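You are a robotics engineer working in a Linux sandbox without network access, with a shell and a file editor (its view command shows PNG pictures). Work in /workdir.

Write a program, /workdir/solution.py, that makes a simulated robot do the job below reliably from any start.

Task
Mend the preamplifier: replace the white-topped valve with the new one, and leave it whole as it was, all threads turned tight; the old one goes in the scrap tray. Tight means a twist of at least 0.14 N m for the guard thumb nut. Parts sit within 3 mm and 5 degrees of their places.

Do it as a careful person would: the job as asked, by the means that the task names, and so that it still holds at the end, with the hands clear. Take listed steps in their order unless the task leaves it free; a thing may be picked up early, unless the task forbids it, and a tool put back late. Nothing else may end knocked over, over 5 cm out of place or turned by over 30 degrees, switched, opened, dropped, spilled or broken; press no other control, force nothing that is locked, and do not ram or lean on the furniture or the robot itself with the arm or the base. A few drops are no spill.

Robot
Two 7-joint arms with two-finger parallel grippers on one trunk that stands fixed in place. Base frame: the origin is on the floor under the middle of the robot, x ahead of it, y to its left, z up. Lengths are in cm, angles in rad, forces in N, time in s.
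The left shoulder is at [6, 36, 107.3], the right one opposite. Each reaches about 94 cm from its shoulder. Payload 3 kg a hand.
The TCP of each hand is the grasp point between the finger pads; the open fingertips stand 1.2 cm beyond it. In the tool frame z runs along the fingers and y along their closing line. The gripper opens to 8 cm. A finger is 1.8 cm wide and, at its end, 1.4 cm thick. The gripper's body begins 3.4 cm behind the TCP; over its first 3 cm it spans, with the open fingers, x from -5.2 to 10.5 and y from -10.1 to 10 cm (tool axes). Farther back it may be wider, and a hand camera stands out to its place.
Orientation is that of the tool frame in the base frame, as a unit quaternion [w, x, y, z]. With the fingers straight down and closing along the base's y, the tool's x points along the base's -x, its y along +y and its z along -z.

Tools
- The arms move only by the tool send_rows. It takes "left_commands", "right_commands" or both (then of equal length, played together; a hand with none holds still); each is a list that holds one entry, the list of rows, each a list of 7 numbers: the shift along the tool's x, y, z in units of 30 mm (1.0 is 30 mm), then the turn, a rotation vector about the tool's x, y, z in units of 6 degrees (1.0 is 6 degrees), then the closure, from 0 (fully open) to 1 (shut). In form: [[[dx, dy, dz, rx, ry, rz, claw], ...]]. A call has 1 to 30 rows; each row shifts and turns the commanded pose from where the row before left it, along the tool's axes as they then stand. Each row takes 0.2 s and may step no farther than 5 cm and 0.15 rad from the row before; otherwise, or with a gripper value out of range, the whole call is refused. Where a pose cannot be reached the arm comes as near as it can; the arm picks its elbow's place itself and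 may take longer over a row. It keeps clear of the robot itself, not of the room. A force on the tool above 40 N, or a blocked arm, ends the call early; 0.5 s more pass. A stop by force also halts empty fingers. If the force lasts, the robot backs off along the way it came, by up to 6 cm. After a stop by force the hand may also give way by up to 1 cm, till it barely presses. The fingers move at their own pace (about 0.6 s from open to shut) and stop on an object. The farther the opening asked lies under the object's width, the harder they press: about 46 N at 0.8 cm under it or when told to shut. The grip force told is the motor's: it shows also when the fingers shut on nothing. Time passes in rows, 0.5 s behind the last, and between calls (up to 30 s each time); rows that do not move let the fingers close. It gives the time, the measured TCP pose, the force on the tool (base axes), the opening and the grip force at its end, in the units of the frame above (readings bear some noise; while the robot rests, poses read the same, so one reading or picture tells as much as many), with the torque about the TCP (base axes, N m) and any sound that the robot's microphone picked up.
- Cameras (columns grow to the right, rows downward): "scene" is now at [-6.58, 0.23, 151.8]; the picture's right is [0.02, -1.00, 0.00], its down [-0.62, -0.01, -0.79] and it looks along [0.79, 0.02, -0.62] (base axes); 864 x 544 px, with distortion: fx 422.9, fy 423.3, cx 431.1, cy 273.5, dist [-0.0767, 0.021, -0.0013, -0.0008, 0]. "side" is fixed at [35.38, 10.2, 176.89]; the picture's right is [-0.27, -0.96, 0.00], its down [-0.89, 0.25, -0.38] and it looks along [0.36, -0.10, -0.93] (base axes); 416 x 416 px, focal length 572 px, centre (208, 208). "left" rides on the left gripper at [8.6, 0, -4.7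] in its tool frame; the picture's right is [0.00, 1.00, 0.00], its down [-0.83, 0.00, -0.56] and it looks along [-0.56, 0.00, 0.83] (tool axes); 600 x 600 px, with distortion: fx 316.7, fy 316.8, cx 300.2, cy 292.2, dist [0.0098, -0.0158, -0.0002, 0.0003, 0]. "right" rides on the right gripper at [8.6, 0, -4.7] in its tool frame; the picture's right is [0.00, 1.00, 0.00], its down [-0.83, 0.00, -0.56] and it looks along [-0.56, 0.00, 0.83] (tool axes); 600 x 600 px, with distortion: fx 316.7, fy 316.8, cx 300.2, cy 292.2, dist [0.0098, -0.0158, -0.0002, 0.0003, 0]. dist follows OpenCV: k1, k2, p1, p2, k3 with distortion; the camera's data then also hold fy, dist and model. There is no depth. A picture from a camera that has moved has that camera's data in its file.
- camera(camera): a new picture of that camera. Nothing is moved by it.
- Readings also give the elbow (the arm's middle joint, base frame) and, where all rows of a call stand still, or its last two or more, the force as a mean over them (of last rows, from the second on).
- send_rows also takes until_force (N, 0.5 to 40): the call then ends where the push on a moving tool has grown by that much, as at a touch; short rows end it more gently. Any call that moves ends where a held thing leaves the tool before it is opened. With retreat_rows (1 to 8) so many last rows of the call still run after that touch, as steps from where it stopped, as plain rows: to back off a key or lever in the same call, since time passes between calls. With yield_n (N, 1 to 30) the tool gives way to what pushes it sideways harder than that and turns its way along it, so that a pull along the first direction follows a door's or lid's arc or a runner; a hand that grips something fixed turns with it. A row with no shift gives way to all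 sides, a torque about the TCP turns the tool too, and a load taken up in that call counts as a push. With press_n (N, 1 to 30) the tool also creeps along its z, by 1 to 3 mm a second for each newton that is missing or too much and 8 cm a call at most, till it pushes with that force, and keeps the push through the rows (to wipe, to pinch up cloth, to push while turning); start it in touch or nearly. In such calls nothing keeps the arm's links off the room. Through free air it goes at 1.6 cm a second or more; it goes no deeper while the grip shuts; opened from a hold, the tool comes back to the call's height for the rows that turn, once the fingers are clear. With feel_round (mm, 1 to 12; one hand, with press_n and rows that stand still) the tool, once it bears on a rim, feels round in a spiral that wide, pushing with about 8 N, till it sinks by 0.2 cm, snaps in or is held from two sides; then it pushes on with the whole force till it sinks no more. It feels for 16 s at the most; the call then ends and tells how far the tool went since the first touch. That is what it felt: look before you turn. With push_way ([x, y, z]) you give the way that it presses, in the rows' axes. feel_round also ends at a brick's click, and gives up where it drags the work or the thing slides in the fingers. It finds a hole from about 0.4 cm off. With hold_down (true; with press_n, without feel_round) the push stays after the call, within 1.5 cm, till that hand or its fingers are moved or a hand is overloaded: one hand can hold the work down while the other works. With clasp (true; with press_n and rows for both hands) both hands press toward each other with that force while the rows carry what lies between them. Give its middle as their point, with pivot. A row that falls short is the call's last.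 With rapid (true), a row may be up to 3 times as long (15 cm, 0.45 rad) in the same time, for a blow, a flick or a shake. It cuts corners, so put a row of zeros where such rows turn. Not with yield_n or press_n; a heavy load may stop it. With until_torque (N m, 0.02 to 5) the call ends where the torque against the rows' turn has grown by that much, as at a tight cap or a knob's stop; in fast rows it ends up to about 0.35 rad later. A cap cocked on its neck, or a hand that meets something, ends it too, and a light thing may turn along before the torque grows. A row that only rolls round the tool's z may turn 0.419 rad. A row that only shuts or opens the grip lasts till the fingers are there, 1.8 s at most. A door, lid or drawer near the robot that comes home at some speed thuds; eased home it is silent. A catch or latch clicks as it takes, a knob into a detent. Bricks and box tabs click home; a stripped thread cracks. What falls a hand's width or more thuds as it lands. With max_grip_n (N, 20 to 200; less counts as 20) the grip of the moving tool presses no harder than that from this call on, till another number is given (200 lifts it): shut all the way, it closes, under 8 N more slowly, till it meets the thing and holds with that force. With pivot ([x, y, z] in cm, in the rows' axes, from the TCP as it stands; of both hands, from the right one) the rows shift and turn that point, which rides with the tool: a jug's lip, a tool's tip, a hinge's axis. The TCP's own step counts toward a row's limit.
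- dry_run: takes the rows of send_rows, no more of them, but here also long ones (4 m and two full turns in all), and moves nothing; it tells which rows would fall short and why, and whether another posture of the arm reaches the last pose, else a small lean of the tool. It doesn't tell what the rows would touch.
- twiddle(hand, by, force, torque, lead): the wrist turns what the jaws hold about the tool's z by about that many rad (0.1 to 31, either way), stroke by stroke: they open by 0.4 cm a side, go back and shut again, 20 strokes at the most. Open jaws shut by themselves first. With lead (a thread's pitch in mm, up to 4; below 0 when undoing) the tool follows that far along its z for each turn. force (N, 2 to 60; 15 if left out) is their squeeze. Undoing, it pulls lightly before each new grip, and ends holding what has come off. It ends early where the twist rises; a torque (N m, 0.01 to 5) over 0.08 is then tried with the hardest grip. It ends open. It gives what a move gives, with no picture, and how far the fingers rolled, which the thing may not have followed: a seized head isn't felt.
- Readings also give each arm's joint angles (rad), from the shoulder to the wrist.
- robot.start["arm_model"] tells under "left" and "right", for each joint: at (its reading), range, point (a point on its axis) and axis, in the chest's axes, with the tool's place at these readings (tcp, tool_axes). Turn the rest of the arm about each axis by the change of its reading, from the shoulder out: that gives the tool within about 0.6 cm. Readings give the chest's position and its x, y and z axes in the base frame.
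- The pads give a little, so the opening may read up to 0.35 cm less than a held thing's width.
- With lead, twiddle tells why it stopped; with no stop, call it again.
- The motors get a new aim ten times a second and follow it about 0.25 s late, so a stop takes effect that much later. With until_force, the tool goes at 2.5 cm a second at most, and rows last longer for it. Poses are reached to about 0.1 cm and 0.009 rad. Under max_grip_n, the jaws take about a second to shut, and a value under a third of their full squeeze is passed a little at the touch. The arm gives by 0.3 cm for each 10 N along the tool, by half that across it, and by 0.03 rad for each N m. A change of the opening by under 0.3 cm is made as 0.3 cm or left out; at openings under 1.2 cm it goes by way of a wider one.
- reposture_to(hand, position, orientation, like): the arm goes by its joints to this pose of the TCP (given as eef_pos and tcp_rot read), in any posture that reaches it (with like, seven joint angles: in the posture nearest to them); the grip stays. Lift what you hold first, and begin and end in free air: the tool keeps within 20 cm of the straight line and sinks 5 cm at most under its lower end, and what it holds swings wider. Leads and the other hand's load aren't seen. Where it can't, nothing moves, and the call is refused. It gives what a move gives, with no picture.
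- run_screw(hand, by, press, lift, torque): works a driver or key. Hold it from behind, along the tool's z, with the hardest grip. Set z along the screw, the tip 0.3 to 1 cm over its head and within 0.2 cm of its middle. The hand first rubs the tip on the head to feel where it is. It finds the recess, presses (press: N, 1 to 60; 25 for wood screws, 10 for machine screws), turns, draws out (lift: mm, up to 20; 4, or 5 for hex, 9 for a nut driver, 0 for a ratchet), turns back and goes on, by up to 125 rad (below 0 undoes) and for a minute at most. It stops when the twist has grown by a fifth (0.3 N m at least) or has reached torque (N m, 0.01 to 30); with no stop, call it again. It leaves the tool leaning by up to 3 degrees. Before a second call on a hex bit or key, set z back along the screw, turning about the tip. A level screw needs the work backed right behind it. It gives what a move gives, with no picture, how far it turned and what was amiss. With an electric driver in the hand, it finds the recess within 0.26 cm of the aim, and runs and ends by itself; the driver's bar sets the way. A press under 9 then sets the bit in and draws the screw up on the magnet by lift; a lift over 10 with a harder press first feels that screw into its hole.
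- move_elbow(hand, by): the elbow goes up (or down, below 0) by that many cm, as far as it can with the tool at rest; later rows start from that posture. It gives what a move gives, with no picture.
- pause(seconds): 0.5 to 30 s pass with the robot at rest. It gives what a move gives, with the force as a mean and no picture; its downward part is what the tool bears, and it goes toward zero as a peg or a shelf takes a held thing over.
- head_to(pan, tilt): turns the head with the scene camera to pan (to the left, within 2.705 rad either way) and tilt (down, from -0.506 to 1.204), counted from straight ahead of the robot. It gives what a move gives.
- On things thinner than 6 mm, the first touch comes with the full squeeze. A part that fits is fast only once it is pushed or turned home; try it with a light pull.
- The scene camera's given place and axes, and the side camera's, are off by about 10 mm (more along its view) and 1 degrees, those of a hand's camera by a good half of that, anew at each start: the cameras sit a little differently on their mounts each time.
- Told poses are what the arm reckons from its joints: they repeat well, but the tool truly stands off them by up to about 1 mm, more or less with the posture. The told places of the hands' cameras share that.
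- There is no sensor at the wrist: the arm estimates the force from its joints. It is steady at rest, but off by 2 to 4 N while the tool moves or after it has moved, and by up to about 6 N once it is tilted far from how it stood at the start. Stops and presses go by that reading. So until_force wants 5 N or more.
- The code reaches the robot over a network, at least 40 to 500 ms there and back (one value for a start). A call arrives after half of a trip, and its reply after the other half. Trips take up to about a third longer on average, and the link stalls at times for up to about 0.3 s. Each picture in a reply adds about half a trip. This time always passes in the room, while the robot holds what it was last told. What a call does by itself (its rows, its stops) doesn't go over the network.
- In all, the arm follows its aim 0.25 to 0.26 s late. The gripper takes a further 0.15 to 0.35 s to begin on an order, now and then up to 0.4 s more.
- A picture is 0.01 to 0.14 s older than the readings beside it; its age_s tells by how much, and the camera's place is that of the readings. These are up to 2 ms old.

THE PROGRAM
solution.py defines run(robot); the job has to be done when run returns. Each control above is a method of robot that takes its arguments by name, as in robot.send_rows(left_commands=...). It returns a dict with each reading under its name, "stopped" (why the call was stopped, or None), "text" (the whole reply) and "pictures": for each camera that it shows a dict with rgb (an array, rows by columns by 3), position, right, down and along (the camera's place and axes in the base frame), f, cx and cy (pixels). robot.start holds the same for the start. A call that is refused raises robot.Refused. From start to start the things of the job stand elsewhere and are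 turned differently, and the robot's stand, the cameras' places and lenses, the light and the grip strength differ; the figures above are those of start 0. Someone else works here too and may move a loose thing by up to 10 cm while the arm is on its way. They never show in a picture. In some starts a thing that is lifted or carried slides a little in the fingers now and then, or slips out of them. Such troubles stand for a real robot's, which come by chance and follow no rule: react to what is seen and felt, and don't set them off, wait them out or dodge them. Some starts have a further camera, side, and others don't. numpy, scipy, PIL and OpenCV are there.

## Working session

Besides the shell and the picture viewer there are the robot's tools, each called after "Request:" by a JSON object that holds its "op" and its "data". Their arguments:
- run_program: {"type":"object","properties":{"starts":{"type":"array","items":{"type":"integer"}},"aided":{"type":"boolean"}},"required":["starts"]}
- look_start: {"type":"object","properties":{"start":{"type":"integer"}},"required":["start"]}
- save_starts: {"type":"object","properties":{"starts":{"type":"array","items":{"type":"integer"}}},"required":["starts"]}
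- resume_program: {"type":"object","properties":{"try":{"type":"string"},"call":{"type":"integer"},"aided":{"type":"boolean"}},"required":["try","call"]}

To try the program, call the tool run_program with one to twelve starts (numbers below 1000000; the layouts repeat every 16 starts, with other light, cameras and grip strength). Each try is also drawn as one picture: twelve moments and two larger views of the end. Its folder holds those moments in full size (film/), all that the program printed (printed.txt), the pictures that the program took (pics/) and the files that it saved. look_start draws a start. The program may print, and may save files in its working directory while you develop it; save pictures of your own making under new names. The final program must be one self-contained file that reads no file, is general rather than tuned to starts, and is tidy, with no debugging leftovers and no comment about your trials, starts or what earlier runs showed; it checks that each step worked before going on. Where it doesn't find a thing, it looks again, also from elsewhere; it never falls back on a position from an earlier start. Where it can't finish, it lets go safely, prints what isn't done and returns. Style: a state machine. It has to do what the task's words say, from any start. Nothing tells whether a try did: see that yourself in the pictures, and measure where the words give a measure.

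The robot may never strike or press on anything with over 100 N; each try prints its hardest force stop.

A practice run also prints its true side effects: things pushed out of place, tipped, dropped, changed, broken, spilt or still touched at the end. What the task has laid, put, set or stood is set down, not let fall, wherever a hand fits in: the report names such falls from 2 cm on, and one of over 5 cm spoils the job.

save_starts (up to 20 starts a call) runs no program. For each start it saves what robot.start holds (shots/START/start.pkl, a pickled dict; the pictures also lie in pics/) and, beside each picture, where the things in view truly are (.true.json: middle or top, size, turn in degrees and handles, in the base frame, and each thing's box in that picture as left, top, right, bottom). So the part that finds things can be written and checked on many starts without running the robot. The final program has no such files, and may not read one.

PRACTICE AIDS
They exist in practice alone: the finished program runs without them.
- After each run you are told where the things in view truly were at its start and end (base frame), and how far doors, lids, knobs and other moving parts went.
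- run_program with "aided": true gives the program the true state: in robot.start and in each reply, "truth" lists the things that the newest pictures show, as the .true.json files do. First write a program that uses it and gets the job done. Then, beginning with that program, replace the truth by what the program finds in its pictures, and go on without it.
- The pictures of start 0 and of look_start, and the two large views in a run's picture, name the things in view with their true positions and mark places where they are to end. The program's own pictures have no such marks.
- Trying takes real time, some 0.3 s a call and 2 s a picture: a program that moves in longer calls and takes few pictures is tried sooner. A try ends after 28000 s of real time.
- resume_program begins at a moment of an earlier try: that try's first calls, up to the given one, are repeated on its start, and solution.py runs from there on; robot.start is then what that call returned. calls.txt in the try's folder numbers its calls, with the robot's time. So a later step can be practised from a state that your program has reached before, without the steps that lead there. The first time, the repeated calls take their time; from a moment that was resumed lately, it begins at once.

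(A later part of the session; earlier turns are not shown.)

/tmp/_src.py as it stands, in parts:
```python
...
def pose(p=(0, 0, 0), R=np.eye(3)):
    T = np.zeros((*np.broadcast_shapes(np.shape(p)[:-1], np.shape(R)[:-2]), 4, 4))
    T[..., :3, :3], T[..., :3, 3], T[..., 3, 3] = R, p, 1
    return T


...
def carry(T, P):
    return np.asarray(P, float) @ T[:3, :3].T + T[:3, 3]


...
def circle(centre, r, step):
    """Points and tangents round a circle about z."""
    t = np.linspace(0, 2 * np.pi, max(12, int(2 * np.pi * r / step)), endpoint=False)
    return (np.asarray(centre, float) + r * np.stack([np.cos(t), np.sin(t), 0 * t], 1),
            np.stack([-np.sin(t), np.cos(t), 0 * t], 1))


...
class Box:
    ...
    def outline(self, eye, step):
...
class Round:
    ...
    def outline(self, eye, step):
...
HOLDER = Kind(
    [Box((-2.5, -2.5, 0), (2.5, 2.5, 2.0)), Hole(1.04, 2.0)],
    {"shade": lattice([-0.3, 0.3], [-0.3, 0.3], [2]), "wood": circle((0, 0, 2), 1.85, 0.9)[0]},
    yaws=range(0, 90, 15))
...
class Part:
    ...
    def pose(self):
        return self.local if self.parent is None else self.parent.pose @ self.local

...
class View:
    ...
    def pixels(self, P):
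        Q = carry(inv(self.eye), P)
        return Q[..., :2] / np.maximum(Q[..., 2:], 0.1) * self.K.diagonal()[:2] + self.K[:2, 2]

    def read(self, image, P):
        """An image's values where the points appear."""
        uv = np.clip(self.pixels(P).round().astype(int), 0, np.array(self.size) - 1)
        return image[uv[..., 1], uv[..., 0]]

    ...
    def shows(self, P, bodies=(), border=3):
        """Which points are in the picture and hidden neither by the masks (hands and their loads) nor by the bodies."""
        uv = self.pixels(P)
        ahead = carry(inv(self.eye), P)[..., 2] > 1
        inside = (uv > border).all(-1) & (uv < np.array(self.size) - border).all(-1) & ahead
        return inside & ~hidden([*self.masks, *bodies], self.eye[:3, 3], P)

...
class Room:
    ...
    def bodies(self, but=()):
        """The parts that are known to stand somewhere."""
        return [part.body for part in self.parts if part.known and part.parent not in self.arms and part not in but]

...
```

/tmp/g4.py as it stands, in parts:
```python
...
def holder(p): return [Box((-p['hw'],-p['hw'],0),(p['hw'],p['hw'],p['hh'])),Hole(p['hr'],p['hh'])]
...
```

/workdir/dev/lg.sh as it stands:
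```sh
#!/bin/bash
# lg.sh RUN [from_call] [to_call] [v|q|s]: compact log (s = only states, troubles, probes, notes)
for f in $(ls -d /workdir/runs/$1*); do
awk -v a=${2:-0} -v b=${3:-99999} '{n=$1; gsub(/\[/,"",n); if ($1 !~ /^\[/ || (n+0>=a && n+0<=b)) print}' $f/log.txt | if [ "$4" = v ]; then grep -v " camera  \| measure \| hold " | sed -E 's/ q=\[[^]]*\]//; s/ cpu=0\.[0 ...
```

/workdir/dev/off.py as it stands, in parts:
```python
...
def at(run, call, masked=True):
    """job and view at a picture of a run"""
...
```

```bash
cd /workdir && grep -n "STATE\|TROUBLE" runs/052_start140/log.txt | head -20; n=$(grep -m1 "STATE FIT_PLATE" runs/052_start140/log.txt | sed 's/\[\([0-9]*\).*/\1/'); W=260 ./dev/lg.sh 052_start140 $n $((n+22)) q
```

```text
1:[0 0s] STATE SURVEY
45:[34 54s] STATE STAND_VALVE
85:[59 104s] STATE UNDO_NUTS
142:[99 564s] STATE LIFT_PLATE
167:[115 597s] STATE LIFT_SHIELD
194:[130 629s] STATE SCRAP_VALVE
234:[158 690s] STATE SCRAP_VALVE
239:[160 694s] STATE FIT_VALVE
308:[192 755s] STATE FIT_SHIELD
342:[211 798s] STATE FIT_PLATE
370:[228 830s] TROUBLE FIT_PLATE: the left arm was stopped: stopped in row 1 (left hand): the held thing left the tool; the commanded pose is now the measured one
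406:[247 878s] STATE FIT_PLATE
407:[247 878s] TROUBLE FIT_PLATE: not to be found: the guard plate
427:[259 903s] STATE FIT_PLATE
428:[259 903s] TROUBLE FIT_PLATE: not to be found: the guard plate
448:[271 930s] STATE FIT_PLATE
449:[271 930s] TROUBLE FIT_PLATE: not to be found: the guard plate
469:[283 957s] STATE FIT_PLATE
470:[283 957s] TROUBLE FIT_PLATE: not to be found: the guard plate
490:[295 984s] STATE FIT_PLATE
[211 798s]     l send_rows 6  p=[76.08 10.01 93.79] yaw=-59.7 lean=0.2 F=[ 0.   0.7 -0.6] Mz=-0.09 gap=5.71 q=[ 0.19  0.79  0.24  1.25 -0.19  1.13 -0.6 ] cpu=0.0
[211 798s] STATE FIT_PLATE
[211 798s]   choose guard plate ('left', array([0.  , 0.  , 1.35]), array([ 0.,  0., -1.]))
[212 799s]     l send_rows 1  p=[76.09 10.01 93.79] yaw=-59.7 lean=0.2 F=[ 0.1  0.5 -0.7] Mz=-0.08 gap=6.19 q=[ 0.19  0.79  0.24  1.25 -0.19  1.13 -0.6 ] cpu=0.0
[213 804s]     l send_rows 22  p=[76.3  52.07 85.41] yaw=0.1 lean=0.4 F=[ 0.7 -0.7  0.7] Mz=-0.02 gap=6.19 q=[-0.21  0.79 -0.02  1.46  0.02  0.89 -0.24] cpu=0.3
[214 804s]     l camera   p=[76.3  52.07 85.41] yaw=0.1 lean=0.4 F=[ 0.7 -0.7  0.7] Mz=-0.02 gap=6.19 q=[-0.21  0.79 -0.02  1.46  0.02  0.89 -0.24] cpu=0.0
[214 804s]   measure guard plate sup=0.87 d=[ 0.06 -0.02  0.  ] at [76.48 52.04 80.02] 90.54 
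[214 804s]   measure right nut sup=0.94 d=[ 0.08 -0.07  0.  ] at [74.42 44.05 80.02] -30.00 
[215 806s]     l send_rows 2  p=[76.52 51.99 85.41] yaw=0.6 lean=0.3 F=[0.5 0.  0.5] Mz=-0.03 gap=6.19 q=[-0.2   0.8  -0.02  1.44  0.02  0.91 -0.23] cpu=0.1
[216 808s]     l send_rows 9 {'until_force': 6.0} p=[76.5  52.1  81.66] yaw=0.6 lean=0.3 F=[ 0.  -0.1 -0.2] Mz=0.06 gap=6.19 q=[-0.2   0.86 -0.03  1.44  0.02  0.84 -0.22] cpu=0.0
[217 808s]     l camera   p=[76.5  52.1  81.66] yaw=0.6 lean=0.3 F=[ 0.  -0.1 -0.2] Mz=0.06 gap=6.19 q=[-0.2   0.86 -0.03  1.44  0.02  0.84 -0.22] cpu=0.0
[217 808s]   measure guard plate sup=0.78 d=[0. 0. 0.] at [76.48 52.04 80.02] 90.50 
[218 810s]     l send_rows 6 {'until_force': 6.0} p=[76.53 52.11 81.23] yaw=0.6 lean=0.5 F=[-0.4  0.1  1.2] Mz=0.12 gap=6.19 q=[-0.2   0.87 -0.03  1.43  0.02  0.85 -0.22] cpu=0.1
[219 811s]     l send_rows 2  p=[76.4  52.   81.33] yaw=0.6 lean=0.3 F=[-0.5 -0.1  0.8] Mz=-0.03 gap=6.19 q=[-0.21  0.86 -0.02  1.45  0.03  0.83 -0.23] cpu=0.0
[220 813s]     l send_rows 1  p=[76.39 52.   81.36] yaw=0.6 lean=0.3 F=[-1.  -0.1  0.9] Mz=-0.07 gap=4.34 q=[-0.21  0.86 -0.02  1.45  0.03  0.83 -0.23] cpu=0.0
[221 816s]     l send_rows 10  p=[76.41 52.   83.78] yaw=0.6 lean=0.3 F=[-1.7 -1.2 -0.9] Mz=-0.30 gap=4.34 q=[-0.21  0.82 -0.02  1.46  0.03  0.87 -0.23] cpu=0.0
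[222 817s]     l send_rows 3  p=[76.37 52.01 85.4 ] yaw=0.6 lean=0.3 F=[-0.6 -1.1 -0.1] Mz=-0.25 gap=4.34 q=[-0.21  0.79 -0.02  1.46  0.03  0.89 -0.23] cpu=0.0
[223 817s]     l camera   p=[76.37 52.01 85.4 ] yaw=0.6 lean=0.3 F=[-0.6 -1.1 -0.1] Mz=-0.25 gap=4.34 q=[-0.21  0.79 -0.02  1.46  0.03  0.89 -0.23] cpu=0.0
[223 817s]   hold guard plate sup=0.83 move=[0. 0. 0.] belief 
[224 826s]     l send_rows 29  p=[76.03 10.08 98.95] yaw=-89.5 lean=0.4 F=[ 0.9 -0.9 -0.6] Mz=-0.10 gap=4.3 q=[ 0.14  0.74  0.31  1.21 -0.22  1.22 -1.11] cpu=2.8
[224 826s]   vantage preamplifier [ 0.02 -3.    3.  ]
[225 828s]     l send_rows 4  p=[ 76.05   7.14 101.88] yaw=-89.5 lean=0.4 F=[-1.  -1.   0.2] Mz=-0.21 gap=4.3 q=[ 0.2   0.78  0.31  1.07 -0.22  1.32 -1.08] cpu=0.1
[226 828s]     l camera   p=[ 76.05   7.14 101.88] yaw=-89.5 lean=0.4 F=[-1.  -1.   0.2] Mz=-0.21 gap=4.3 q=[ 0.2   0.78  0.31  1.07 -0.22  1.32 -1.08] cpu=0.0
[226 828s]   SLIDE guard plate sup=0.81 move=[0.  0.  0.3] belief 
[226 828s]   measure preamplifier sup=0.74 d=[0.02 0.04 0.  ] at [76.07 10.08 80.02] 0.70 
[226 828s]   measure preamplifier sup=0.79 d=[ 0. -0. -0.] at [76.07 10.08 80.02] 0.73 
[227 829s]     l send_rows 4  p=[76.14 10.15 99.25] yaw=-89.5 lean=0.3 F=[ 0.2 -0.2 -1.5] Mz=-0.25 gap=3.33 q=[ 0.15  0.74  0.31  1.2  -0.21  1.23 -1.11] cpu=0.3
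[228 830s]   NOTE heard: thud stopped in row 1: the held thing left the tool
[228 830s]     l send_rows 2  p=[76.15 10.15 98.77] yaw=-89.5 lean=0.4 F=[ 0.9 -0.5 -1. ] Mz=-0.05 gap=0.0 q=[ 0.15  0.75  0.31  1.21 -0.22  1.22 -1.11] cpu=0.0 heard: thud stopped in row 1: the held thing left the tool
[228 830s] TROUBLE FIT_PLATE: the left arm was stopped: stopped in row 1 (left hand): the held thing left the tool; the commanded pose is now the measured one
[229 831s]   NOTE heard: thud
[229 831s]     l send_rows 1  p=[76.15 10.15 98.78] yaw=-89.5 lean=0.3 F=[ 1.2 -1.1 -0.9] Mz=-0.07 gap=3.88 q=[ 0.15  0.75  0.31  1.21 -0.22  1.22 -1.11] cpu=0.0 heard: thud
[230 832s]     l send_rows 2  p=[76.13 10.16 99.23] yaw=-89.5 lean=0.3 F=[ 0.2 -0.3 -1.2] Mz=-0.15 gap=3.88 q=[ 0.15  0.74  0.31  1.2  -0.21  1.23 -1.11] cpu=0.0
[231 836s]     l send_rows 14  p=[ 72.9   10.12 106.64] yaw=0.2 lean=0.1 F=[-1.5  0.6 -2.5] Mz=-0.12 gap=3.88 q=[ 0.31  0.56  0.08  1.29 -0.04  1.29  0.4 ] cpu=0.1
[232 836s]     l camera   p=[ 72.9   10.12 106.64] yaw=0.2 lean=0.1 F=[-1.5  0.6 -2.5] Mz=-0.12 gap=3.88 q=[ 0.31  0.56  0.08  1.29 -0.04  1.29  0.4 ] cpu=0.0
[233 839s]     l send_rows 12  p=[ 75.04  12.96 106.68] yaw=-70.3 lean=0.2 F=[-1.3  0.3  2.6] Mz=-0.09 gap=3.88 q=[ 0.15  0.62  0.25  1.2  -0.15  1.34 -0.83] cpu=0.2
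```

```bash
cd /workdir && for s in 139 143 146 147; do echo "== $s"; ./dev/lg.sh 052_start$s 0 110 | grep -B9 -A3 "TROUBLE" | cut -c1-190; done
```

```text
== 139
[38 71s] measure holder sup=0.93 d=[ 0.1 -0.1 0. ] 
[38 71s] measure new valve sup=0.68 d=[ 0.18 -0.17 -0. ] 
[41 74s] measure new valve sup=0.64 d=[-0.01 -0. 0. ] 
[47 83s] hold new valve sup=0.71 move=[0. 0. 0.] belief 
[51 92s] SLIDE new valve sup=0.61 move=[-0.28 0. -0. ] belief 
[51 92s] measure preamplifier sup=0.79 d=[0.01 0.02 0. ] 
[51 92s] measure holder sup=0.00 d=[0. 0. 0.] 
[51 92s] NOT CONFIRMED holder
[51 92s] seek holder False
[51 92s] TROUBLE STAND_VALVE: not where it was: the holder
[53 101s] hold new valve sup=0.54 move=[0. 0. 0.] belief 
[55 106s] let go new valve [64.92 42.08 81.72] [64.92 42.08 81.69]
[62 116s] measure preamplifier sup=0.73 d=[0.02 0.02 0. ] 
--
[66 124s] measure holder sup=0.84 d=[ 0.11 -0.14 0. ] 
[66 124s] measure new valve sup=0.54 d=[-0.09 -0.1 0. ] 
[69 127s] measure new valve sup=0.64 d=[ 0.06 -0.02 -0. ] 
[75 135s] hold new valve sup=0.71 move=[0. 0. 0.] belief 
[79 145s] SLIDE new valve sup=0.73 move=[-0.3 0. 0.06] belief 
[79 145s] measure preamplifier sup=0.79 d=[-0.02 -0.03 0. ] 
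[79 145s] measure holder sup=0.00 d=[0. 0. 0.] 
[79 145s] NOT CONFIRMED holder
[79 145s] seek holder False
[79 145s] TROUBLE STAND_VALVE: not where it was: the holder
[81 154s] hold new valve sup=0.72 move=[0. 0. 0.] belief 
[83 158s] let go new valve [63.35 43.6 81.72] [63.35 43.6 81.69]
[90 169s] measure preamplifier sup=0.66 d=[0.01 0. 0. ] 
== 143
[56 134s] measure new valve sup=0.71 d=[-0.02 -0.09 0. ] 
[59 139s] measure new valve sup=0.64 d=[-0.02 -0.02 0. ] 
[65 150s] hold new valve sup=0.78 move=[0. 0. 0.] belief 
[66 158s] vantage holder [-0.8 1.83 0. ]
[68 160s] SLIDE new valve sup=0.58 move=[-0.25 0. 0. ] belief 
[68 160s] measure preamplifier sup=0.73 d=[-0.05 0.03 0. ] 
[68 160s] measure holder sup=0.00 d=[0. 0. 0.] 
[68 160s] NOT CONFIRMED holder
[68 160s] seek holder False
[68 160s] TROUBLE STAND_VALVE: not where it was: the holder
[70 168s] hold new valve sup=0.67 move=[0. 0. 0.] belief 
[72 175s] let go new valve [78.36 38.53 81.75] [78.36 38.53 81.7 ]
[79 188s] measure preamplifier sup=0.78 d=[ 0.08 -0.04 0. ] 
== 146
[53 103s] choose new valve ('left', array([-0.2 , 0. , 5.94]), array([ 0.98, 0. , -0.21]))
[56 106s] measure new valve sup=0.58 d=[-0.23 -0.11 0. ] 
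[59 110s] measure new valve sup=0.56 d=[ 0.03 0.05 -0. ] 
[65 118s] hold new valve sup=0.76 move=[0. 0. 0.] belief 
[71 130s] SLIDE new valve sup=0.78 move=[-0.29 0. 0.06] belief 
[71 130s] measure preamplifier sup=0.74 d=[-0.06 0.26 0. ] 
[71 130s] measure holder sup=0.00 d=[0. 0. 0.] 
[71 130s] NOT CONFIRMED holder
[71 130s] seek holder False
[71 130s] TROUBLE STAND_VALVE: not where it was: the holder
[73 138s] hold new valve sup=0.68 move=[0. 0. 0.] belief 
[75 143s] let go new valve [79.93 37.08 81.73] [79.93 37.08 81.71]
[82 154s] measure preamplifier sup=0.54 d=[0.14 0.06 0. ] 
== 147
[38 69s] measure new valve sup=0.58 d=[-0.08 -0.07 -0. ] 
[41 73s] measure new valve sup=0.62 d=[-0.05 0.01 0. ] 
[47 81s] hold new valve sup=0.66 move=[0. 0. 0.] belief 
[50 94s] vantage holder [-6.4 0.13 -1. ]
[52 95s] SLIDE new valve sup=0.73 move=[-0.34 0. 0.07] belief 
[52 95s] measure preamplifier sup=0.58 d=[-0.08 0.19 0. ] 
[52 95s] NOT CONFIRMED preamplifier
[52 95s] seek preamplifier False
[52 95s] measure holder sup=0.96 d=[-0.05 0.1 -0. ] 
[52 95s] TROUBLE STAND_VALVE: not where it was: the preamplifier
[54 102s] hold new valve sup=0.59 move=[0. 0. 0.] belief 
[57 106s] hold new valve sup=0.76 move=[0. 0. 0.] belief 
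[59 108s] hold new valve sup=0.72 move=[0. 0. 0.] belief 
```

```bash
cd /workdir && cat dev/off.py; cat src/20_vision.py
```

```text
"""offline harness: exec sources + hooks' restore with a fake robot"""
import glob, pickle, os, sys
_src = "".join(open(f).read() for f in sorted(glob.glob("/workdir/src/*.py")))
exec(compile(_src, "/tmp/_src.py", "exec")); open("/tmp/_src.py", "w").write(_src)
np.set_printoptions(suppress=True, precision=2, linewidth=200)
KINDS = {**{k: v for k, v in globals().items() if isinstance(v, Kind)}, **{f"PROPPED{i}_{n}": k for i, ks in enumerate(PROPPED.values()) for n, k in enumerate(ks)}}
GRIPS_ = lambda: {f"{k}": v for k, v in globals().items() if isinstance(v, Grip)}
_h = open("/workdir/dev/hooks.py").read()
exec(_h[_h.index("def restore("):_h.index("def run(robot)")])
class Fake:
    class Refused(Exception): pass
    def __init__(s, n): s.start = pickle.load(open(f"/workdir/shots/{n % 16}/start.pkl", "rb"))
def load(path, n=None):
    n = int(path.split("start")[1].split("/")[0]) if n is None else n
    j = restore(Fake(n), pickle.load(open(path, "rb")))
    for a in j.arms: put(a, a.home, a.home_joints)
    return j
def put(a, T, q):
    x, y, z, w = Rotation.from_matrix(T[:3, :3]).as_quat()
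    a.readings.update({f"{a.name}_eef_pos": T[:3, 3], f"{a.name}_tcp_rot": [w, x, y, z], f"{a.name}_joint angles": q})
def why(j, arm, poses, gap, lift, spare=()):
    poses = np.array(poses)
    d = np.linalg.norm(poses[:, :3, 3] - 21 * poses[:, :3, 2] - arm.shoulder, axis=1)
    hand, fingers = j.room.clearance(arm, poses, gap, spare=spare)
    up = j.room.clearance(arm, raised(poses, lift), gap, spare=spare)[0]
    room, fore = arm.reach(poses, lift)
    print(np.column_stack([d, hand, fingers, up, room, j.room.forearm_room(arm, fore)]))
def top(j, out="/tmp/top.png", extra=()):
    im = np.full((900, 1500, 3), 255, np.uint8); f = lambda P: np.stack([750 - P[:, 1] * 10, 900 - (P[:, 0] - 35) * 10], 1).astype(int)
    for u, v in f(j.room.wood): cv2.circle(im, (u, v), 2, (200, 220, 235), -1)
    cv2.rectangle(im, *f(j.room.corners).tolist(), (0, 0, 0))
    for (u, v), z in sorted(zip(f(j.room.clutter).tolist(), j.room.clutter[:, 2]), key=lambda t: -t[1]): cv2.circle(im, (u, v), 2, (int(min(255, (z - 80) * 8)), 0, int(max(0, 255 - (z - 80) * 8))), -1)
    for p in [p for p in j.room.parts if p.placed]:
        for u, v in f(carry(p.pose, p.kind.skin)): cv2.circle(im, (u, v), 1, (0, 150, 0), -1)
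    for P in extra:
        for u, v in f(P): cv2.circle(im, (u, v), 1, (255, 160, 0), -1)
    cv2.imwrite(out, im)
def at(run, call, masked=True):
    """job and view at a picture of a run"""
    path = glob.glob(f"/workdir/runs/{run}*/view_{call:04d}.pkl")[0]; d = pickle.load(open(path, "rb")); j = load(path)
    j.arms[0].readings.update(d["readings"]); arm = j.arms[d["arm"] == "right"]
    v = View({**d["pic"], "rgb": cv2.imdecode(d["pic"]["rgb"], 1)}, arm.camera, arm.pose, arm.gap)
    v.masks.append(j.other(arm).body)
    if masked: v.masks += [p.body for p in j.room.parts if p.parent in j.arms]
    if j.room.corners is not None: v.sort_colours(j.room.wood, j.room.bodies())
    return j, arm, v
def calls(run): return sorted(int(f[-8:-4]) for f in glob.glob(f"/workdir/runs/{run}*/view_*.pkl"))
exec(open("/workdir/dev/ds.py").read())
def logged(run, call):
    """job at the last state dump up to a call, arms as the log has them"""
    import re
    d = glob.glob(f"/workdir/runs/{run}*")[0]
    f = max((f for f in glob.glob(d + "/state_*") + glob.glob(d + "/view_*") if int(f[-8:-4]) <= call), key=lambda f: (int(f[-8:-4]), "state" in f)); j = load(f)
    for l in open(d + "/log.txt"):
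        m = re.match(r"\[(\d+) \d+s\]     ([lr]) .* p=\[(.*?)\].* gap=(\S+) q=\[(.*?)\]", l)
        if m and int(m[1]) <= call:
            a = j.arms[m[2] == "r"]; q = np.array(m[5].split(), float); T = a.chain.forward(q[None])[0][0]; T[:3, 3] = np.array(m[3].split(), float)
            put(a, T, q); a.readings[f"{a.name}_finger_gap"] = float(m[4])
    return j
# ---------------------------------------------------------------- seeing


class Camera:
    """What is learnt about a hand's camera: how it truly sits on its mount, and the bench's colour in it."""

    def __init__(self):
        self.fix, self.wood = np.eye(4), None


class View:
    """A hand camera's picture, free of distortion, with the hand as it stood."""

    def __init__(self, picture, camera, hand, gap):
        fx, fy = picture["f"], picture.get("fy", picture["f"])
        self.K = np.array([[fx, 0, picture["cx"]], [0, fy, picture["cy"]], [0, 0, 1]])
        self.size = picture["rgb"].shape[1::-1]
        maps = cv2.initUndistortRectifyMap(self.K, np.array(picture.get("dist", np.zeros(5)), float), None,
                                           self.K, self.size, cv2.CV_32FC1)
        rgb = np.ascontiguousarray(picture["rgb"], np.float32)
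        rgb = cv2.remap(rgb, *maps, cv2.INTER_CUBIC, borderMode=cv2.BORDER_REPLICATE)
        self.rgb = cv2.GaussianBlur(rgb.clip(0, 255), (0, 0), 0.7)
        self.told = frame(*(picture[k] for k in ("position", "right", "down", "along")))
        self.camera, self.hand, self.gap, self.tints = camera, hand, gap, None
        self.masks = [(PALM + finger_shapes(gap, 0.15), hand)]

    @property
    def eye(self):
        return self.told @ self.camera.fix

    def pixels(self, P):
        Q = carry(inv(self.eye), P)
        return Q[..., :2] / np.maximum(Q[..., 2:], 0.1) * self.K.diagonal()[:2] + self.K[:2, 2]

    def read(self, image, P):
        """An image's values where the points appear."""
        uv = np.clip(self.pixels(P).round().astype(int), 0, np.array(self.size) - 1)
        return image[uv[..., 1], uv[..., 0]]

    def sort_colours(self, bench, bodies=()):
        """Rates each pixel for each tint, against the wood at these points of the bench."""
        bench = bench[self.shows(bench, bodies)]
        if len(bench) > 40:
            self.camera.wood = np.median(self.read(self.rgb, bench), 0)
        wood = np.median(self.rgb, (0, 1)) if self.camera.wood is None else self.camera.wood
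        q = np.log((cv2.GaussianBlur(self.rgb, (0, 0), 1.1) + 2) / (wood + 2)).astype(np.float32)
        light, warm, cool = q.mean(-1), q[..., 0] - q[..., 1], q[..., 2] - q[..., 1]
        above = lambda value, limit, span: np.clip(0.5 + (value - limit) / span, 0, 1)
        grey, red = above(cool - warm, 0.15, 0.14), above(warm, 0.35, 0.3)
        tints = {"grey": grey, "red": red, "pale": grey * above(light, -0.4, 0.3),
                 "dark": grey * above(-light, 0.3, 0.3),
                 "black": np.maximum(grey * above(-light, 0.6, 0.4), above(-light, 0.9, 0.4)),
                 "dim": above(-light, 0.2, 0.6), "shade": above(-light, 0.7, 0.5),
                 "wood": (1 - grey) * (1 - red) * above(light, -0.9, 0.3),
                 "brass": (1 - red) * (1 - grey) * np.maximum(above(-cool, 0.12, 0.12), 0.7 * above(-light, 0.3, 0.2))}
        self.tints = {name: (255 * share).astype(np.uint8) for name, share in tints.items()}

    def tint(self, name, P, treat=lambda image: image):
        """How much of a tint the picture has where the points appear, from 0 to 1."""
        return self.read(treat(self.tints[name]), P) / 255

    def shows(self, P, bodies=(), border=3):
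        """Which points are in the picture and hidden neither by the masks (hands and their loads) nor by the bodies."""
        uv = self.pixels(P)
        ahead = carry(inv(self.eye), P)[..., 2] > 1
        inside = (uv > border).all(-1) & (uv < np.array(self.size) - border).all(-1) & ahead
        return inside & ~hidden([*self.masks, *bodies], self.eye[:3, 3], P)

    def open_area(self, margin):
        """The pixels that the hand leaves free."""
        mask = np.ones(self.size[::-1], np.uint8)
        for s in PALM + finger_shapes(self.gap):
            P = carry(self.hand, s.skin(1.0))
            P = P[carry(inv(self.eye), P)[:, 2] > 1.0]
            cv2.fillConvexPoly(mask, cv2.convexHull(self.pixels(P).round().astype(np.int32)), 0)
        return cv2.erode(mask, np.ones((2 * margin + 1,) * 2, np.uint8), borderValue=1)


def stereo(a, b):
    """The points that two views from side by side (a left of b) agree on."""
    base = b.eye[:3, 3] - a.eye[:3, 3]
    down = unit(np.cross(a.eye[:3, 2], base))
    level = frame(a.eye[:3, 3], unit(base), down, np.cross(unit(base), down))
    warps = [a.K @ level[:3, :3].T @ v.eye[:3, :3] @ np.linalg.inv(v.K) for v in (a, b)]
    pad = lambda image: cv2.copyMakeBorder(image, 0, 0, 96, 0, cv2.BORDER_CONSTANT)
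    left, right = (pad(cv2.warpPerspective(v.rgb, H, a.size).astype(np.uint8))
                   for v, H in zip((a, b), warps))
    free = [cv2.warpPerspective(v.open_area(22), H, a.size, flags=cv2.INTER_NEAREST) for v, H in zip((a, b), warps)]
    matcher = cv2.StereoSGBM_create(0, 96, 7, P1=600, P2=4000, disp12MaxDiff=1, preFilterCap=31, uniquenessRatio=15,
                                    speckleWindowSize=150, speckleRange=1, mode=cv2.STEREO_SGBM_MODE_HH)
    disparity = matcher.compute(left, right)[:, 96:] / 16.0
    v, u = np.nonzero((disparity > 12) & (free[0] > 0))
    d = disparity[v, u]
    good = (u - d > 6) & (free[1][v, np.maximum(u - d, 0).astype(int)] > 0)
    depth = a.K[0, 0] * np.linalg.norm(base) / d
    Q = np.stack([(u - a.K[0, 2]) / a.K[0, 0], (v - a.K[1, 2]) / a.K[1, 1], np.ones_like(d)], 1) * depth[:, None]
    return carry(level, Q[good])


def outline(view, bodies, others):
    """The visible points of the bodies' outline: their places, pixels and normals, and the pixels that each
    moves along its normal for a cm's move along x, y and z."""
    eye, points, tangents = view.eye, [np.zeros((0, 3))], [np.zeros((0, 3))]
    for shapes, T in bodies:
        local = carry(inv(T), eye[:3, 3])
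        step = np.clip(np.linalg.norm(local - (0, 0, 4)) / 70, 0.12, 0.6)
        for shape in shapes:
            for P, D in shape.outline(local, step):
                points.append(carry(T, P))
                tangents.append(D @ T[:3, :3].T)
    P, D = np.vstack(points), np.vstack(tangents)
    seen = view.shows(P, [*bodies, *others], 5)
    P, D = P[seen], D[seen]
    uv, Q = view.pixels(P), carry(inv(eye), P)
    normals = unit(view.pixels(P + 0.01 * D) - uv)[:, ::-1] * (1, -1)
    g = normals * view.K.diagonal()[:2] / Q[:, 2:]
    return P, uv, normals, np.column_stack([g, -(g * Q[:, :2]).sum(1) / Q[:, 2]]) @ eye[:3, :3].T


def slopes(view, uv, normals, width):
    """How steeply the colour changes along each normal, in half pixels from -width to width; more so in the dark."""
    along, profile = np.arange(-width - 0.5, width + 0.51, 0.5), 0
    for off in (-1.5, 0, 1.5):
        at = uv[:, None] + along[:, None] * normals[:, None] + off * normals[:, None, ::-1] * (-1, 1)
        u, v = np.moveaxis(at, -1, 0).astype(np.float32)
        profile = profile + cv2.remap(view.rgb, u, v, cv2.INTER_LINEAR, borderMode=cv2.BORDER_REPLICATE) / 3
    boost = np.clip(130 / (profile.mean((1, 2)) + 35), 1, 2)
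    return np.linalg.norm(profile[:, 2:] - profile[:, :-2], axis=2) * boost[:, None]


def nearest_edges(slope):
    """For each row of slopes, how far from the middle the likeliest edge lies (px), and how strong it is."""
    along = (np.arange(slope.shape[1]) - slope.shape[1] // 2) / 2
    peak = (slope[:, 1:-1] >= slope[:, 2:]) & (slope[:, 1:-1] > slope[:, :-2])
    merit = np.where(peak, np.sqrt(slope[:, 1:-1]) * np.exp(-0.5 * (along[1:-1] / (0.6 * along[-1])) ** 2), 0)
    k, row = merit.argmax(1) + 1, np.arange(len(slope))
    a, b, c = slope[row, k - 1], slope[row, k], slope[row, k + 1]
    found = merit.max(1) > 0
    return (along[k] + 0.25 * (a - c) / np.minimum(a - 2 * b + c, -1e-6)) * found, b * found


def vote(J, slope):
    """The move, in units of its spread, that puts most of the outline on edges; J gives the pixels for a unit."""
    dice, every = np.random.default_rng(0), 1 + len(J) // 500
    J, gain = J[::every], np.tanh(slope[::every] / 18).astype(np.float32)
    moves, rows = np.vstack([np.zeros(12), dice.normal(0, 0.85, (2500, 12))]), np.arange(len(J))
    free = np.abs(J).max(0) > 0
    for blur, scatter in ((3.0, 0.25), (2.0, 0.12), (1.0, 0.05), (1.0, 0.0)):
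        soft = cv2.GaussianBlur(gain, (0, 1), blur)
        k = np.clip((2 * moves @ J.T + gain.shape[1] / 2).astype(int), 0, gain.shape[1] - 1)
        score = soft[rows, k].mean(1) - 0.006 * (moves[:, free] ** 2).sum(1)
        moves = moves[np.argsort(-score)[:30]]
        moves = np.vstack([moves, np.repeat(moves, 30, 0) + dice.normal(0, scatter, (900, 12))])
    return moves[0]


def fit(views, bodies, about, spread, others=(), camera=None):
    """Moves the bodies as one till their outline lies on the pictures' edges.

    They move in the frame `about`; `spread` gives the likely size of that move along and round each of its axes
    (cm, degrees; 0 forbids it). With `camera`, its place on the hand is corrected as well.
    Gives the move and the share of the outline that has an edge under it.
    """
    spread = np.r_[spread[:3], np.radians(spread[3:]), np.r_[0.5, 0.5, 0.7, [0.01] * 3] * (camera is not None)]
    total, start, support = np.zeros(12), np.eye(4) if camera is None else camera.fix, 0.0
    for width in (40, 4, 2.5, 2, 2) if camera is None else (40, 12, 9, 6, 4, 3, 3, 2, 2, 2, 2):
        here = about @ twist(total[:6])
        levers, slope = [], []
        for view in views:
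            P, uv, normals, g = outline(view, [(s, here @ inv(about) @ T) for s, T in bodies], others)
            if len(P):
                lever = [np.hstack([g @ F[:3, :3], np.cross(P - F[:3, 3], g) @ F[:3, :3]]) for F in (here, view.eye)]
                levers.append(np.hstack([lever[0], -lever[1]]) * spread)
                slope.append(slopes(view, uv, normals, width))
        if sum(map(len, levers)) < 12:
            return np.eye(4), 0.0
        J, slope = np.vstack(levers), np.vstack(slope)
        if width > 20:
            step = vote(J, slope)
        else:
            off, strength = nearest_edges(slope)
            before, left, trust = total / np.maximum(spread, 1e-9), off * 0.4, np.clip((strength - 4) / 10, 0, 1)
            for _ in range(8):
                weight = trust / (1 + (left / max(0.45, width / 5)) ** 2) ** 2
                step = np.linalg.solve(J.T @ (J * weight[:, None]) + 2 * np.eye(12), J.T @ (weight * off) - 2 * before)
                left = off - J @ step
            support = float(np.mean(trust * (np.abs(left) < 1.2)))
        total += step * spread
        if camera is not None:
            camera.fix = start @ twist(total[6:])
    return about @ twist(total[:6]) @ inv(about), support


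def likeness(views, kind, T, moves, seen):
    """How well the colours suit a part at T, shifted by each of the moves; `seen` tells which view shows which."""
    score = np.ones(len(moves))
    groups = [(tint, carry(T, P), 0.0) for tint, P in kind.tints.items()] + [("wood", kind.border(T), 0.35)]
    for tint, P, floor in groups:
        shares = [view.tint(tint, moves[:, None] + P).mean(1) for view in views]
        score *= floor + (1 - floor) * (shares * seen).sum(0) / np.maximum(seen.sum(0), 1)
    return score


def resemblance(views, kind, T, others, riders=()):
    """The likeness at one pose, from the points that show; None where no view shows most of the part."""
    groups = [(tint, carry(T, P), 0.0) for tint, P in kind.tints.items()]
    views = [view for view in views if view.shows(np.vstack([P for _, P, _ in groups]), others).mean() > 0.7]
    score = 1.0
    for tint, P, floor in groups + [("wood", kind.border(T), 0.35)] if views else ():
        own = [s for s in solids(kind.shapes) if s.distance(carry(inv(T), P)).min() > 0.05]
        shown = np.concatenate([view.tint(tint, P[view.shows(P, [*others, *riders, (own, T)])]) for view in views])
        score *= floor + (1 - floor) * (float(shown.mean()) if len(shown) else 0.8)
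    return score if views else None


def search(views, kind, places, others, riders=(), tries=7):
    """Looks for a part that rests at one of the places: by colour, then by outline. Gives its pose and a rating.

    `riders` are bodies that it carries, in its own frame.
    """
    rest, guesses, best, tried = kind.rest, [], (None, 0.0), []
    middle = places + carry(rest, kind.middle)
    seen = np.array([view.shows(middle, others) for view in views]) & (distance(others, middle) > 0.8)
    near = [view.tint(next(iter(kind.tints)), middle, lambda image: cv2.blur(image, (25, 25))) for view in views]
    keep = (near * seen).sum(0) > 0.06 * seen.sum(0)
    for yaw in kind.yaws if keep.any() else ():
        score = likeness(views, kind, turn(EZ, yaw) @ rest, places[keep], seen[:, keep])
        guesses += [(score[k], places[keep][k], yaw) for k in np.argsort(-score)[:60] if score[k] > 0.12]
    for _, place, yaw in sorted(guesses, key=lambda guess: -guess[0]):
        if len(tried) == tries:
            break
        if any(np.linalg.norm(place - p) < 1.6 and abs(wrap(yaw - y)) < 25 for p, y in tried):
            continue
        tried.append((place, yaw))
        F = pose(place) @ turn(EZ, yaw)
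        bodies = [(shapes, F @ rest @ T) for shapes, T in [(kind.shapes, np.eye(4)), *riders]]
        spread = (0.8, 0.8, 0.6, 9, 9, 10) if kind.propped else (0.8, 0.8, 0, 0, 0, 0 if kind.round else 10)
        move, support = fit(views, bodies, F @ pose(carry(rest, kind.middle)), spread, others)
        alike = resemblance(views, kind, move @ F @ rest, others, [(shapes, move @ T) for shapes, T in bodies[1:]])
        rating = support * (alike or 0.0) ** 0.5 - 0.07 * kind.propped
        if rating > best[1]:
            best = move @ F @ rest, rating
    return best


def stripe(view, T, others):
    """Where the white stripe is on a standing valve's base: degrees round its axis, and how squarely it was seen."""
    angles = np.radians(np.arange(0, 360, 1.5))
    out = np.stack([np.cos(angles), np.sin(angles), 0 * angles], 1)
    P = carry(T, 1.58 * out + np.linspace(1.8, 3.0, 7)[:, None, None] * EZ)
    facing = out @ T[:3, :3].T @ unit((view.eye[:3, 3] - T[:3, 3]) * (1, 1, 0))
    uv = view.pixels(P).astype(np.float32)
    light = np.median(np.log(cv2.remap(view.rgb.mean(2), uv[..., 0], uv[..., 1], cv2.INTER_LINEAR) + 5), 0)
    seen = (facing > 0.45) & view.shows(P, others).all(0)
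    ridge = (light - np.maximum(np.roll(light, 10), np.roll(light, -10))) * seen
    k = ridge.argmax()
    if ridge[k] < 0.25:
        return None, 0.0
    near = np.arange(-7, 8)
    weight = np.maximum(np.take(light, k + near, mode="wrap") - light[k] + 0.6 * ridge[k], 0)
    return 1.5 * (k + near @ weight / weight.sum()), facing[k]
```

```bash
cd /workdir && cat dev/ds.py; cat > /tmp/h1.py <<'EOF'
exec(open("/workdir/dev/off.py").read())
ims=[]
for run,call in (("052_start139",51),("052_start139",79),("052_start143",68),("052_start146",71),("052_start147",52),("052_start140",226)):
    j,arm,v=at(run,call)
    print(run, arm.pose[:3,3], arm.pose[:3,2], j.holder.pose[:3,3], j.new.local[:3,3], j.holder.kind is HOLDER)
    im=v.rgb.astype(np.uint8)[...,::-1].copy()
    for p,c in ((j.holder,(0,255,0)),(j.amp,(255,0,255))):
        P=carry(p.pose,p.kind.skin)
        s=v.shows(P)
        for (u,w),k in zip(v.pixels(P).astype(int),s): cv2.circle(im,(int(u),int(w)),1,c if k else (0,0,255),-1) if p is j.holder else None
        print("   ",p.name,s.mean(), len(outline(v,[p.body],j.room.bodies([p]))[0]))
    ims.append(im)
cv2.imwrite("/tmp/h1.png",np.vstack([np.hstack(ims[:3]),np.hstack(ims[3:])]))
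EOF
OMP_NUM_THREADS=1 python /tmp/h1.py
```

```text
# dataset access (dev only)
import glob,json,os
from PIL import Image
np.set_printoptions(suppress=True,precision=2,linewidth=170)
def edges_near(v,uv,n,w): return nearest_edges(slopes(v,uv,n,w)) if len(uv) else (np.zeros(0),np.zeros(0))
def compare(v,bodies,others,w):
    P,uv,n,g=outline(v,bodies,others); return (P,g,*edges_near(v,uv,n,w))
def pic(path):
    path=path.replace('.png','').replace('.json','')
    d=json.load(open(path+'.json')); d['rgb']=np.array(Image.open(path+'.png').convert('RGB')); return d
class Cam:
    def __init__(s): s.fix=np.eye(4)
def survey(n):
    d=glob.glob(f'/workdir/runs/01[678]_start{n}')[0]; D=json.load(open(d+'/data.json'))
    fs=sorted(f for f in glob.glob(d+'/pics/*.png') if '/000_' not in f); cams={'left':Camera(),'right':Camera()}; out={}
    for f,(tag,h,T,gap) in zip(fs,D['log']):
        out.setdefault(tag+(h[0] if tag=='cal' else ''),[]).append(View(pic(f),cams[h],np.array(T),gap))
    return out,D['seen'],cams
def save(ims,cols,f='/tmp/a.png'):
    h=max(i.shape[0] for i in ims); w=max(i.shape[1] for i in ims); W=np.zeros((h*((len(ims)+cols-1)//cols),w*cols,3),np.uint8)
    for k,i in enumerate(ims): W[k//cols*h:k//cols*h+i.shape[0],k%cols*w:k%cols*w+i.shape[1]]=i if i.ndim==3 else i[...,None]
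    Image.fromarray(W).save(f)
def draw(v,bodies,others=(),s=1,crop=None,w=2.5,gain=1.3):
    P,g,off,st=compare(v,bodies,others,w); im=cv2.resize(np.clip(v.rgb*gain,0,255).astype(np.uint8),None,fx=s,fy=s,interpolation=cv2.INTER_CUBIC)
    for p,o,k in zip(v.pixels(P),off,st): cv2.circle(im,tuple(np.round((p+.5)*s-.5).astype(int).tolist()),1,(0,255,0) if abs(o)<1 and k>6 else (255,0,0),-1)
    if crop is not None and np.ndim(crop)==0:
        c=np.clip(v.pixels(P).mean(0),crop/2,600-crop/2).astype(int) if len(P) else np.array([300,300]); crop=(*(c-crop//2),*(c+crop//2))
    return im if crop is None else im[int(crop[1]*s):int(crop[3]*s),int(crop[0]*s):int(crop[2]*s)]
def dimfit(cases,par,free,widths=(3,2,2),damp=5):
    """cases: [(view, par->bodies, others)]; numeric fit of shape parameters"""
    for w in widths:
        Js=[];rs=[];ws=[]
        for v,f,others in cases:
            def pts(p):
                out=[]
                for sh,T in f(p):
                    loc=carry(inv(T),v.eye[:3,3])
                    for s in sh:
                        for P,D in s.outline(loc,.3): out.append((carry(T,P),D@T[:3,:3].T))
                return out
            A=pts(par); P=np.vstack([a[0] for a in A]); D=np.vstack([a[1] for a in A]); ok=v.shows(P,[*f(par),*others],6)
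            if ok.sum()<3: continue
            uv=v.pixels(P[ok]); n=unit(v.pixels(P[ok]+.01*D[ok])-uv)[:,::-1]*(1,-1); off,st=edges_near(v,uv,n,w); J=[]
            for k in free:
                B=pts({**par,k:par[k]+1e-5}); P2=np.vstack([b[0] if a[0].shape==b[0].shape else a[0] for a,b in zip(A,B)])
                J.append(((v.pixels(P2[ok])-uv)*n).sum(1)/1e-5)
            Js.append(np.array(J).T); rs.append(off); ws.append(np.clip((st-4)/10,0,1))
        J=np.vstack(Js);r=np.concatenate(rs);w0=np.concatenate(ws);x=np.zeros(len(free))
        for it in range(8):
            W=w0/(1+((r-J@x)*(1 if it else .4)/max(.45,w/5))**2)**2
            x=np.linalg.solve(J.T@(J*W[:,None])+np.eye(len(free))*damp,J.T@(W*r))
        for k,d in zip(free,x): par[k]+=d
    return np.median(np.abs(r-J@x)[w0>.5])
052_start139 [65.7  31.98 89.89] [ 0.3  -0.95  0.  ] [65.82 31.65 79.97] [-5.92 -0.    0.26] True
    holder 0.07964601769911504 13
    preamplifier 0.9492078285181733 271
052_start139 [65.68 31.74 89.93] [ 0.29 -0.93 -0.2 ] [65.79 31.61 79.97] [-5.83 -0.    1.39] True
    holder 0.19469026548672566 21
    preamplifier 0.9986020503261882 300
052_start143 [75.05 25.12 90.53] [ 0.4  -0.92 -0.01] [75.87 23.16 79.98] [-6.67 -0.    0.18] True
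    holder 0.02654867256637168 2
    preamplifier 0.994408201304753 254
052_start146 [74.51 23.8  89.87] [ 0.31 -0.93 -0.21] [74.62 23.61 79.99] [-5.75 -0.    1.43] True
    holder 0.13716814159292035 5
    preamplifier 1.0 311
052_start147 [77.5  28.96 88.33] [ 0.6  -0.78 -0.2 ] [84.05 28.61 80.  ] [-5.19 -0.    1.29] True
    holder 0.39823008849557523 86
    preamplifier 0.9631873252562908 328
052_start140 [ 76.05   7.14 101.88] [-0.   -0.01 -1.  ] [77.38 23.83 80.02] [0.  0.  4.6] True
    holder 0.0 0
    preamplifier 0.5237651444547996 222
```

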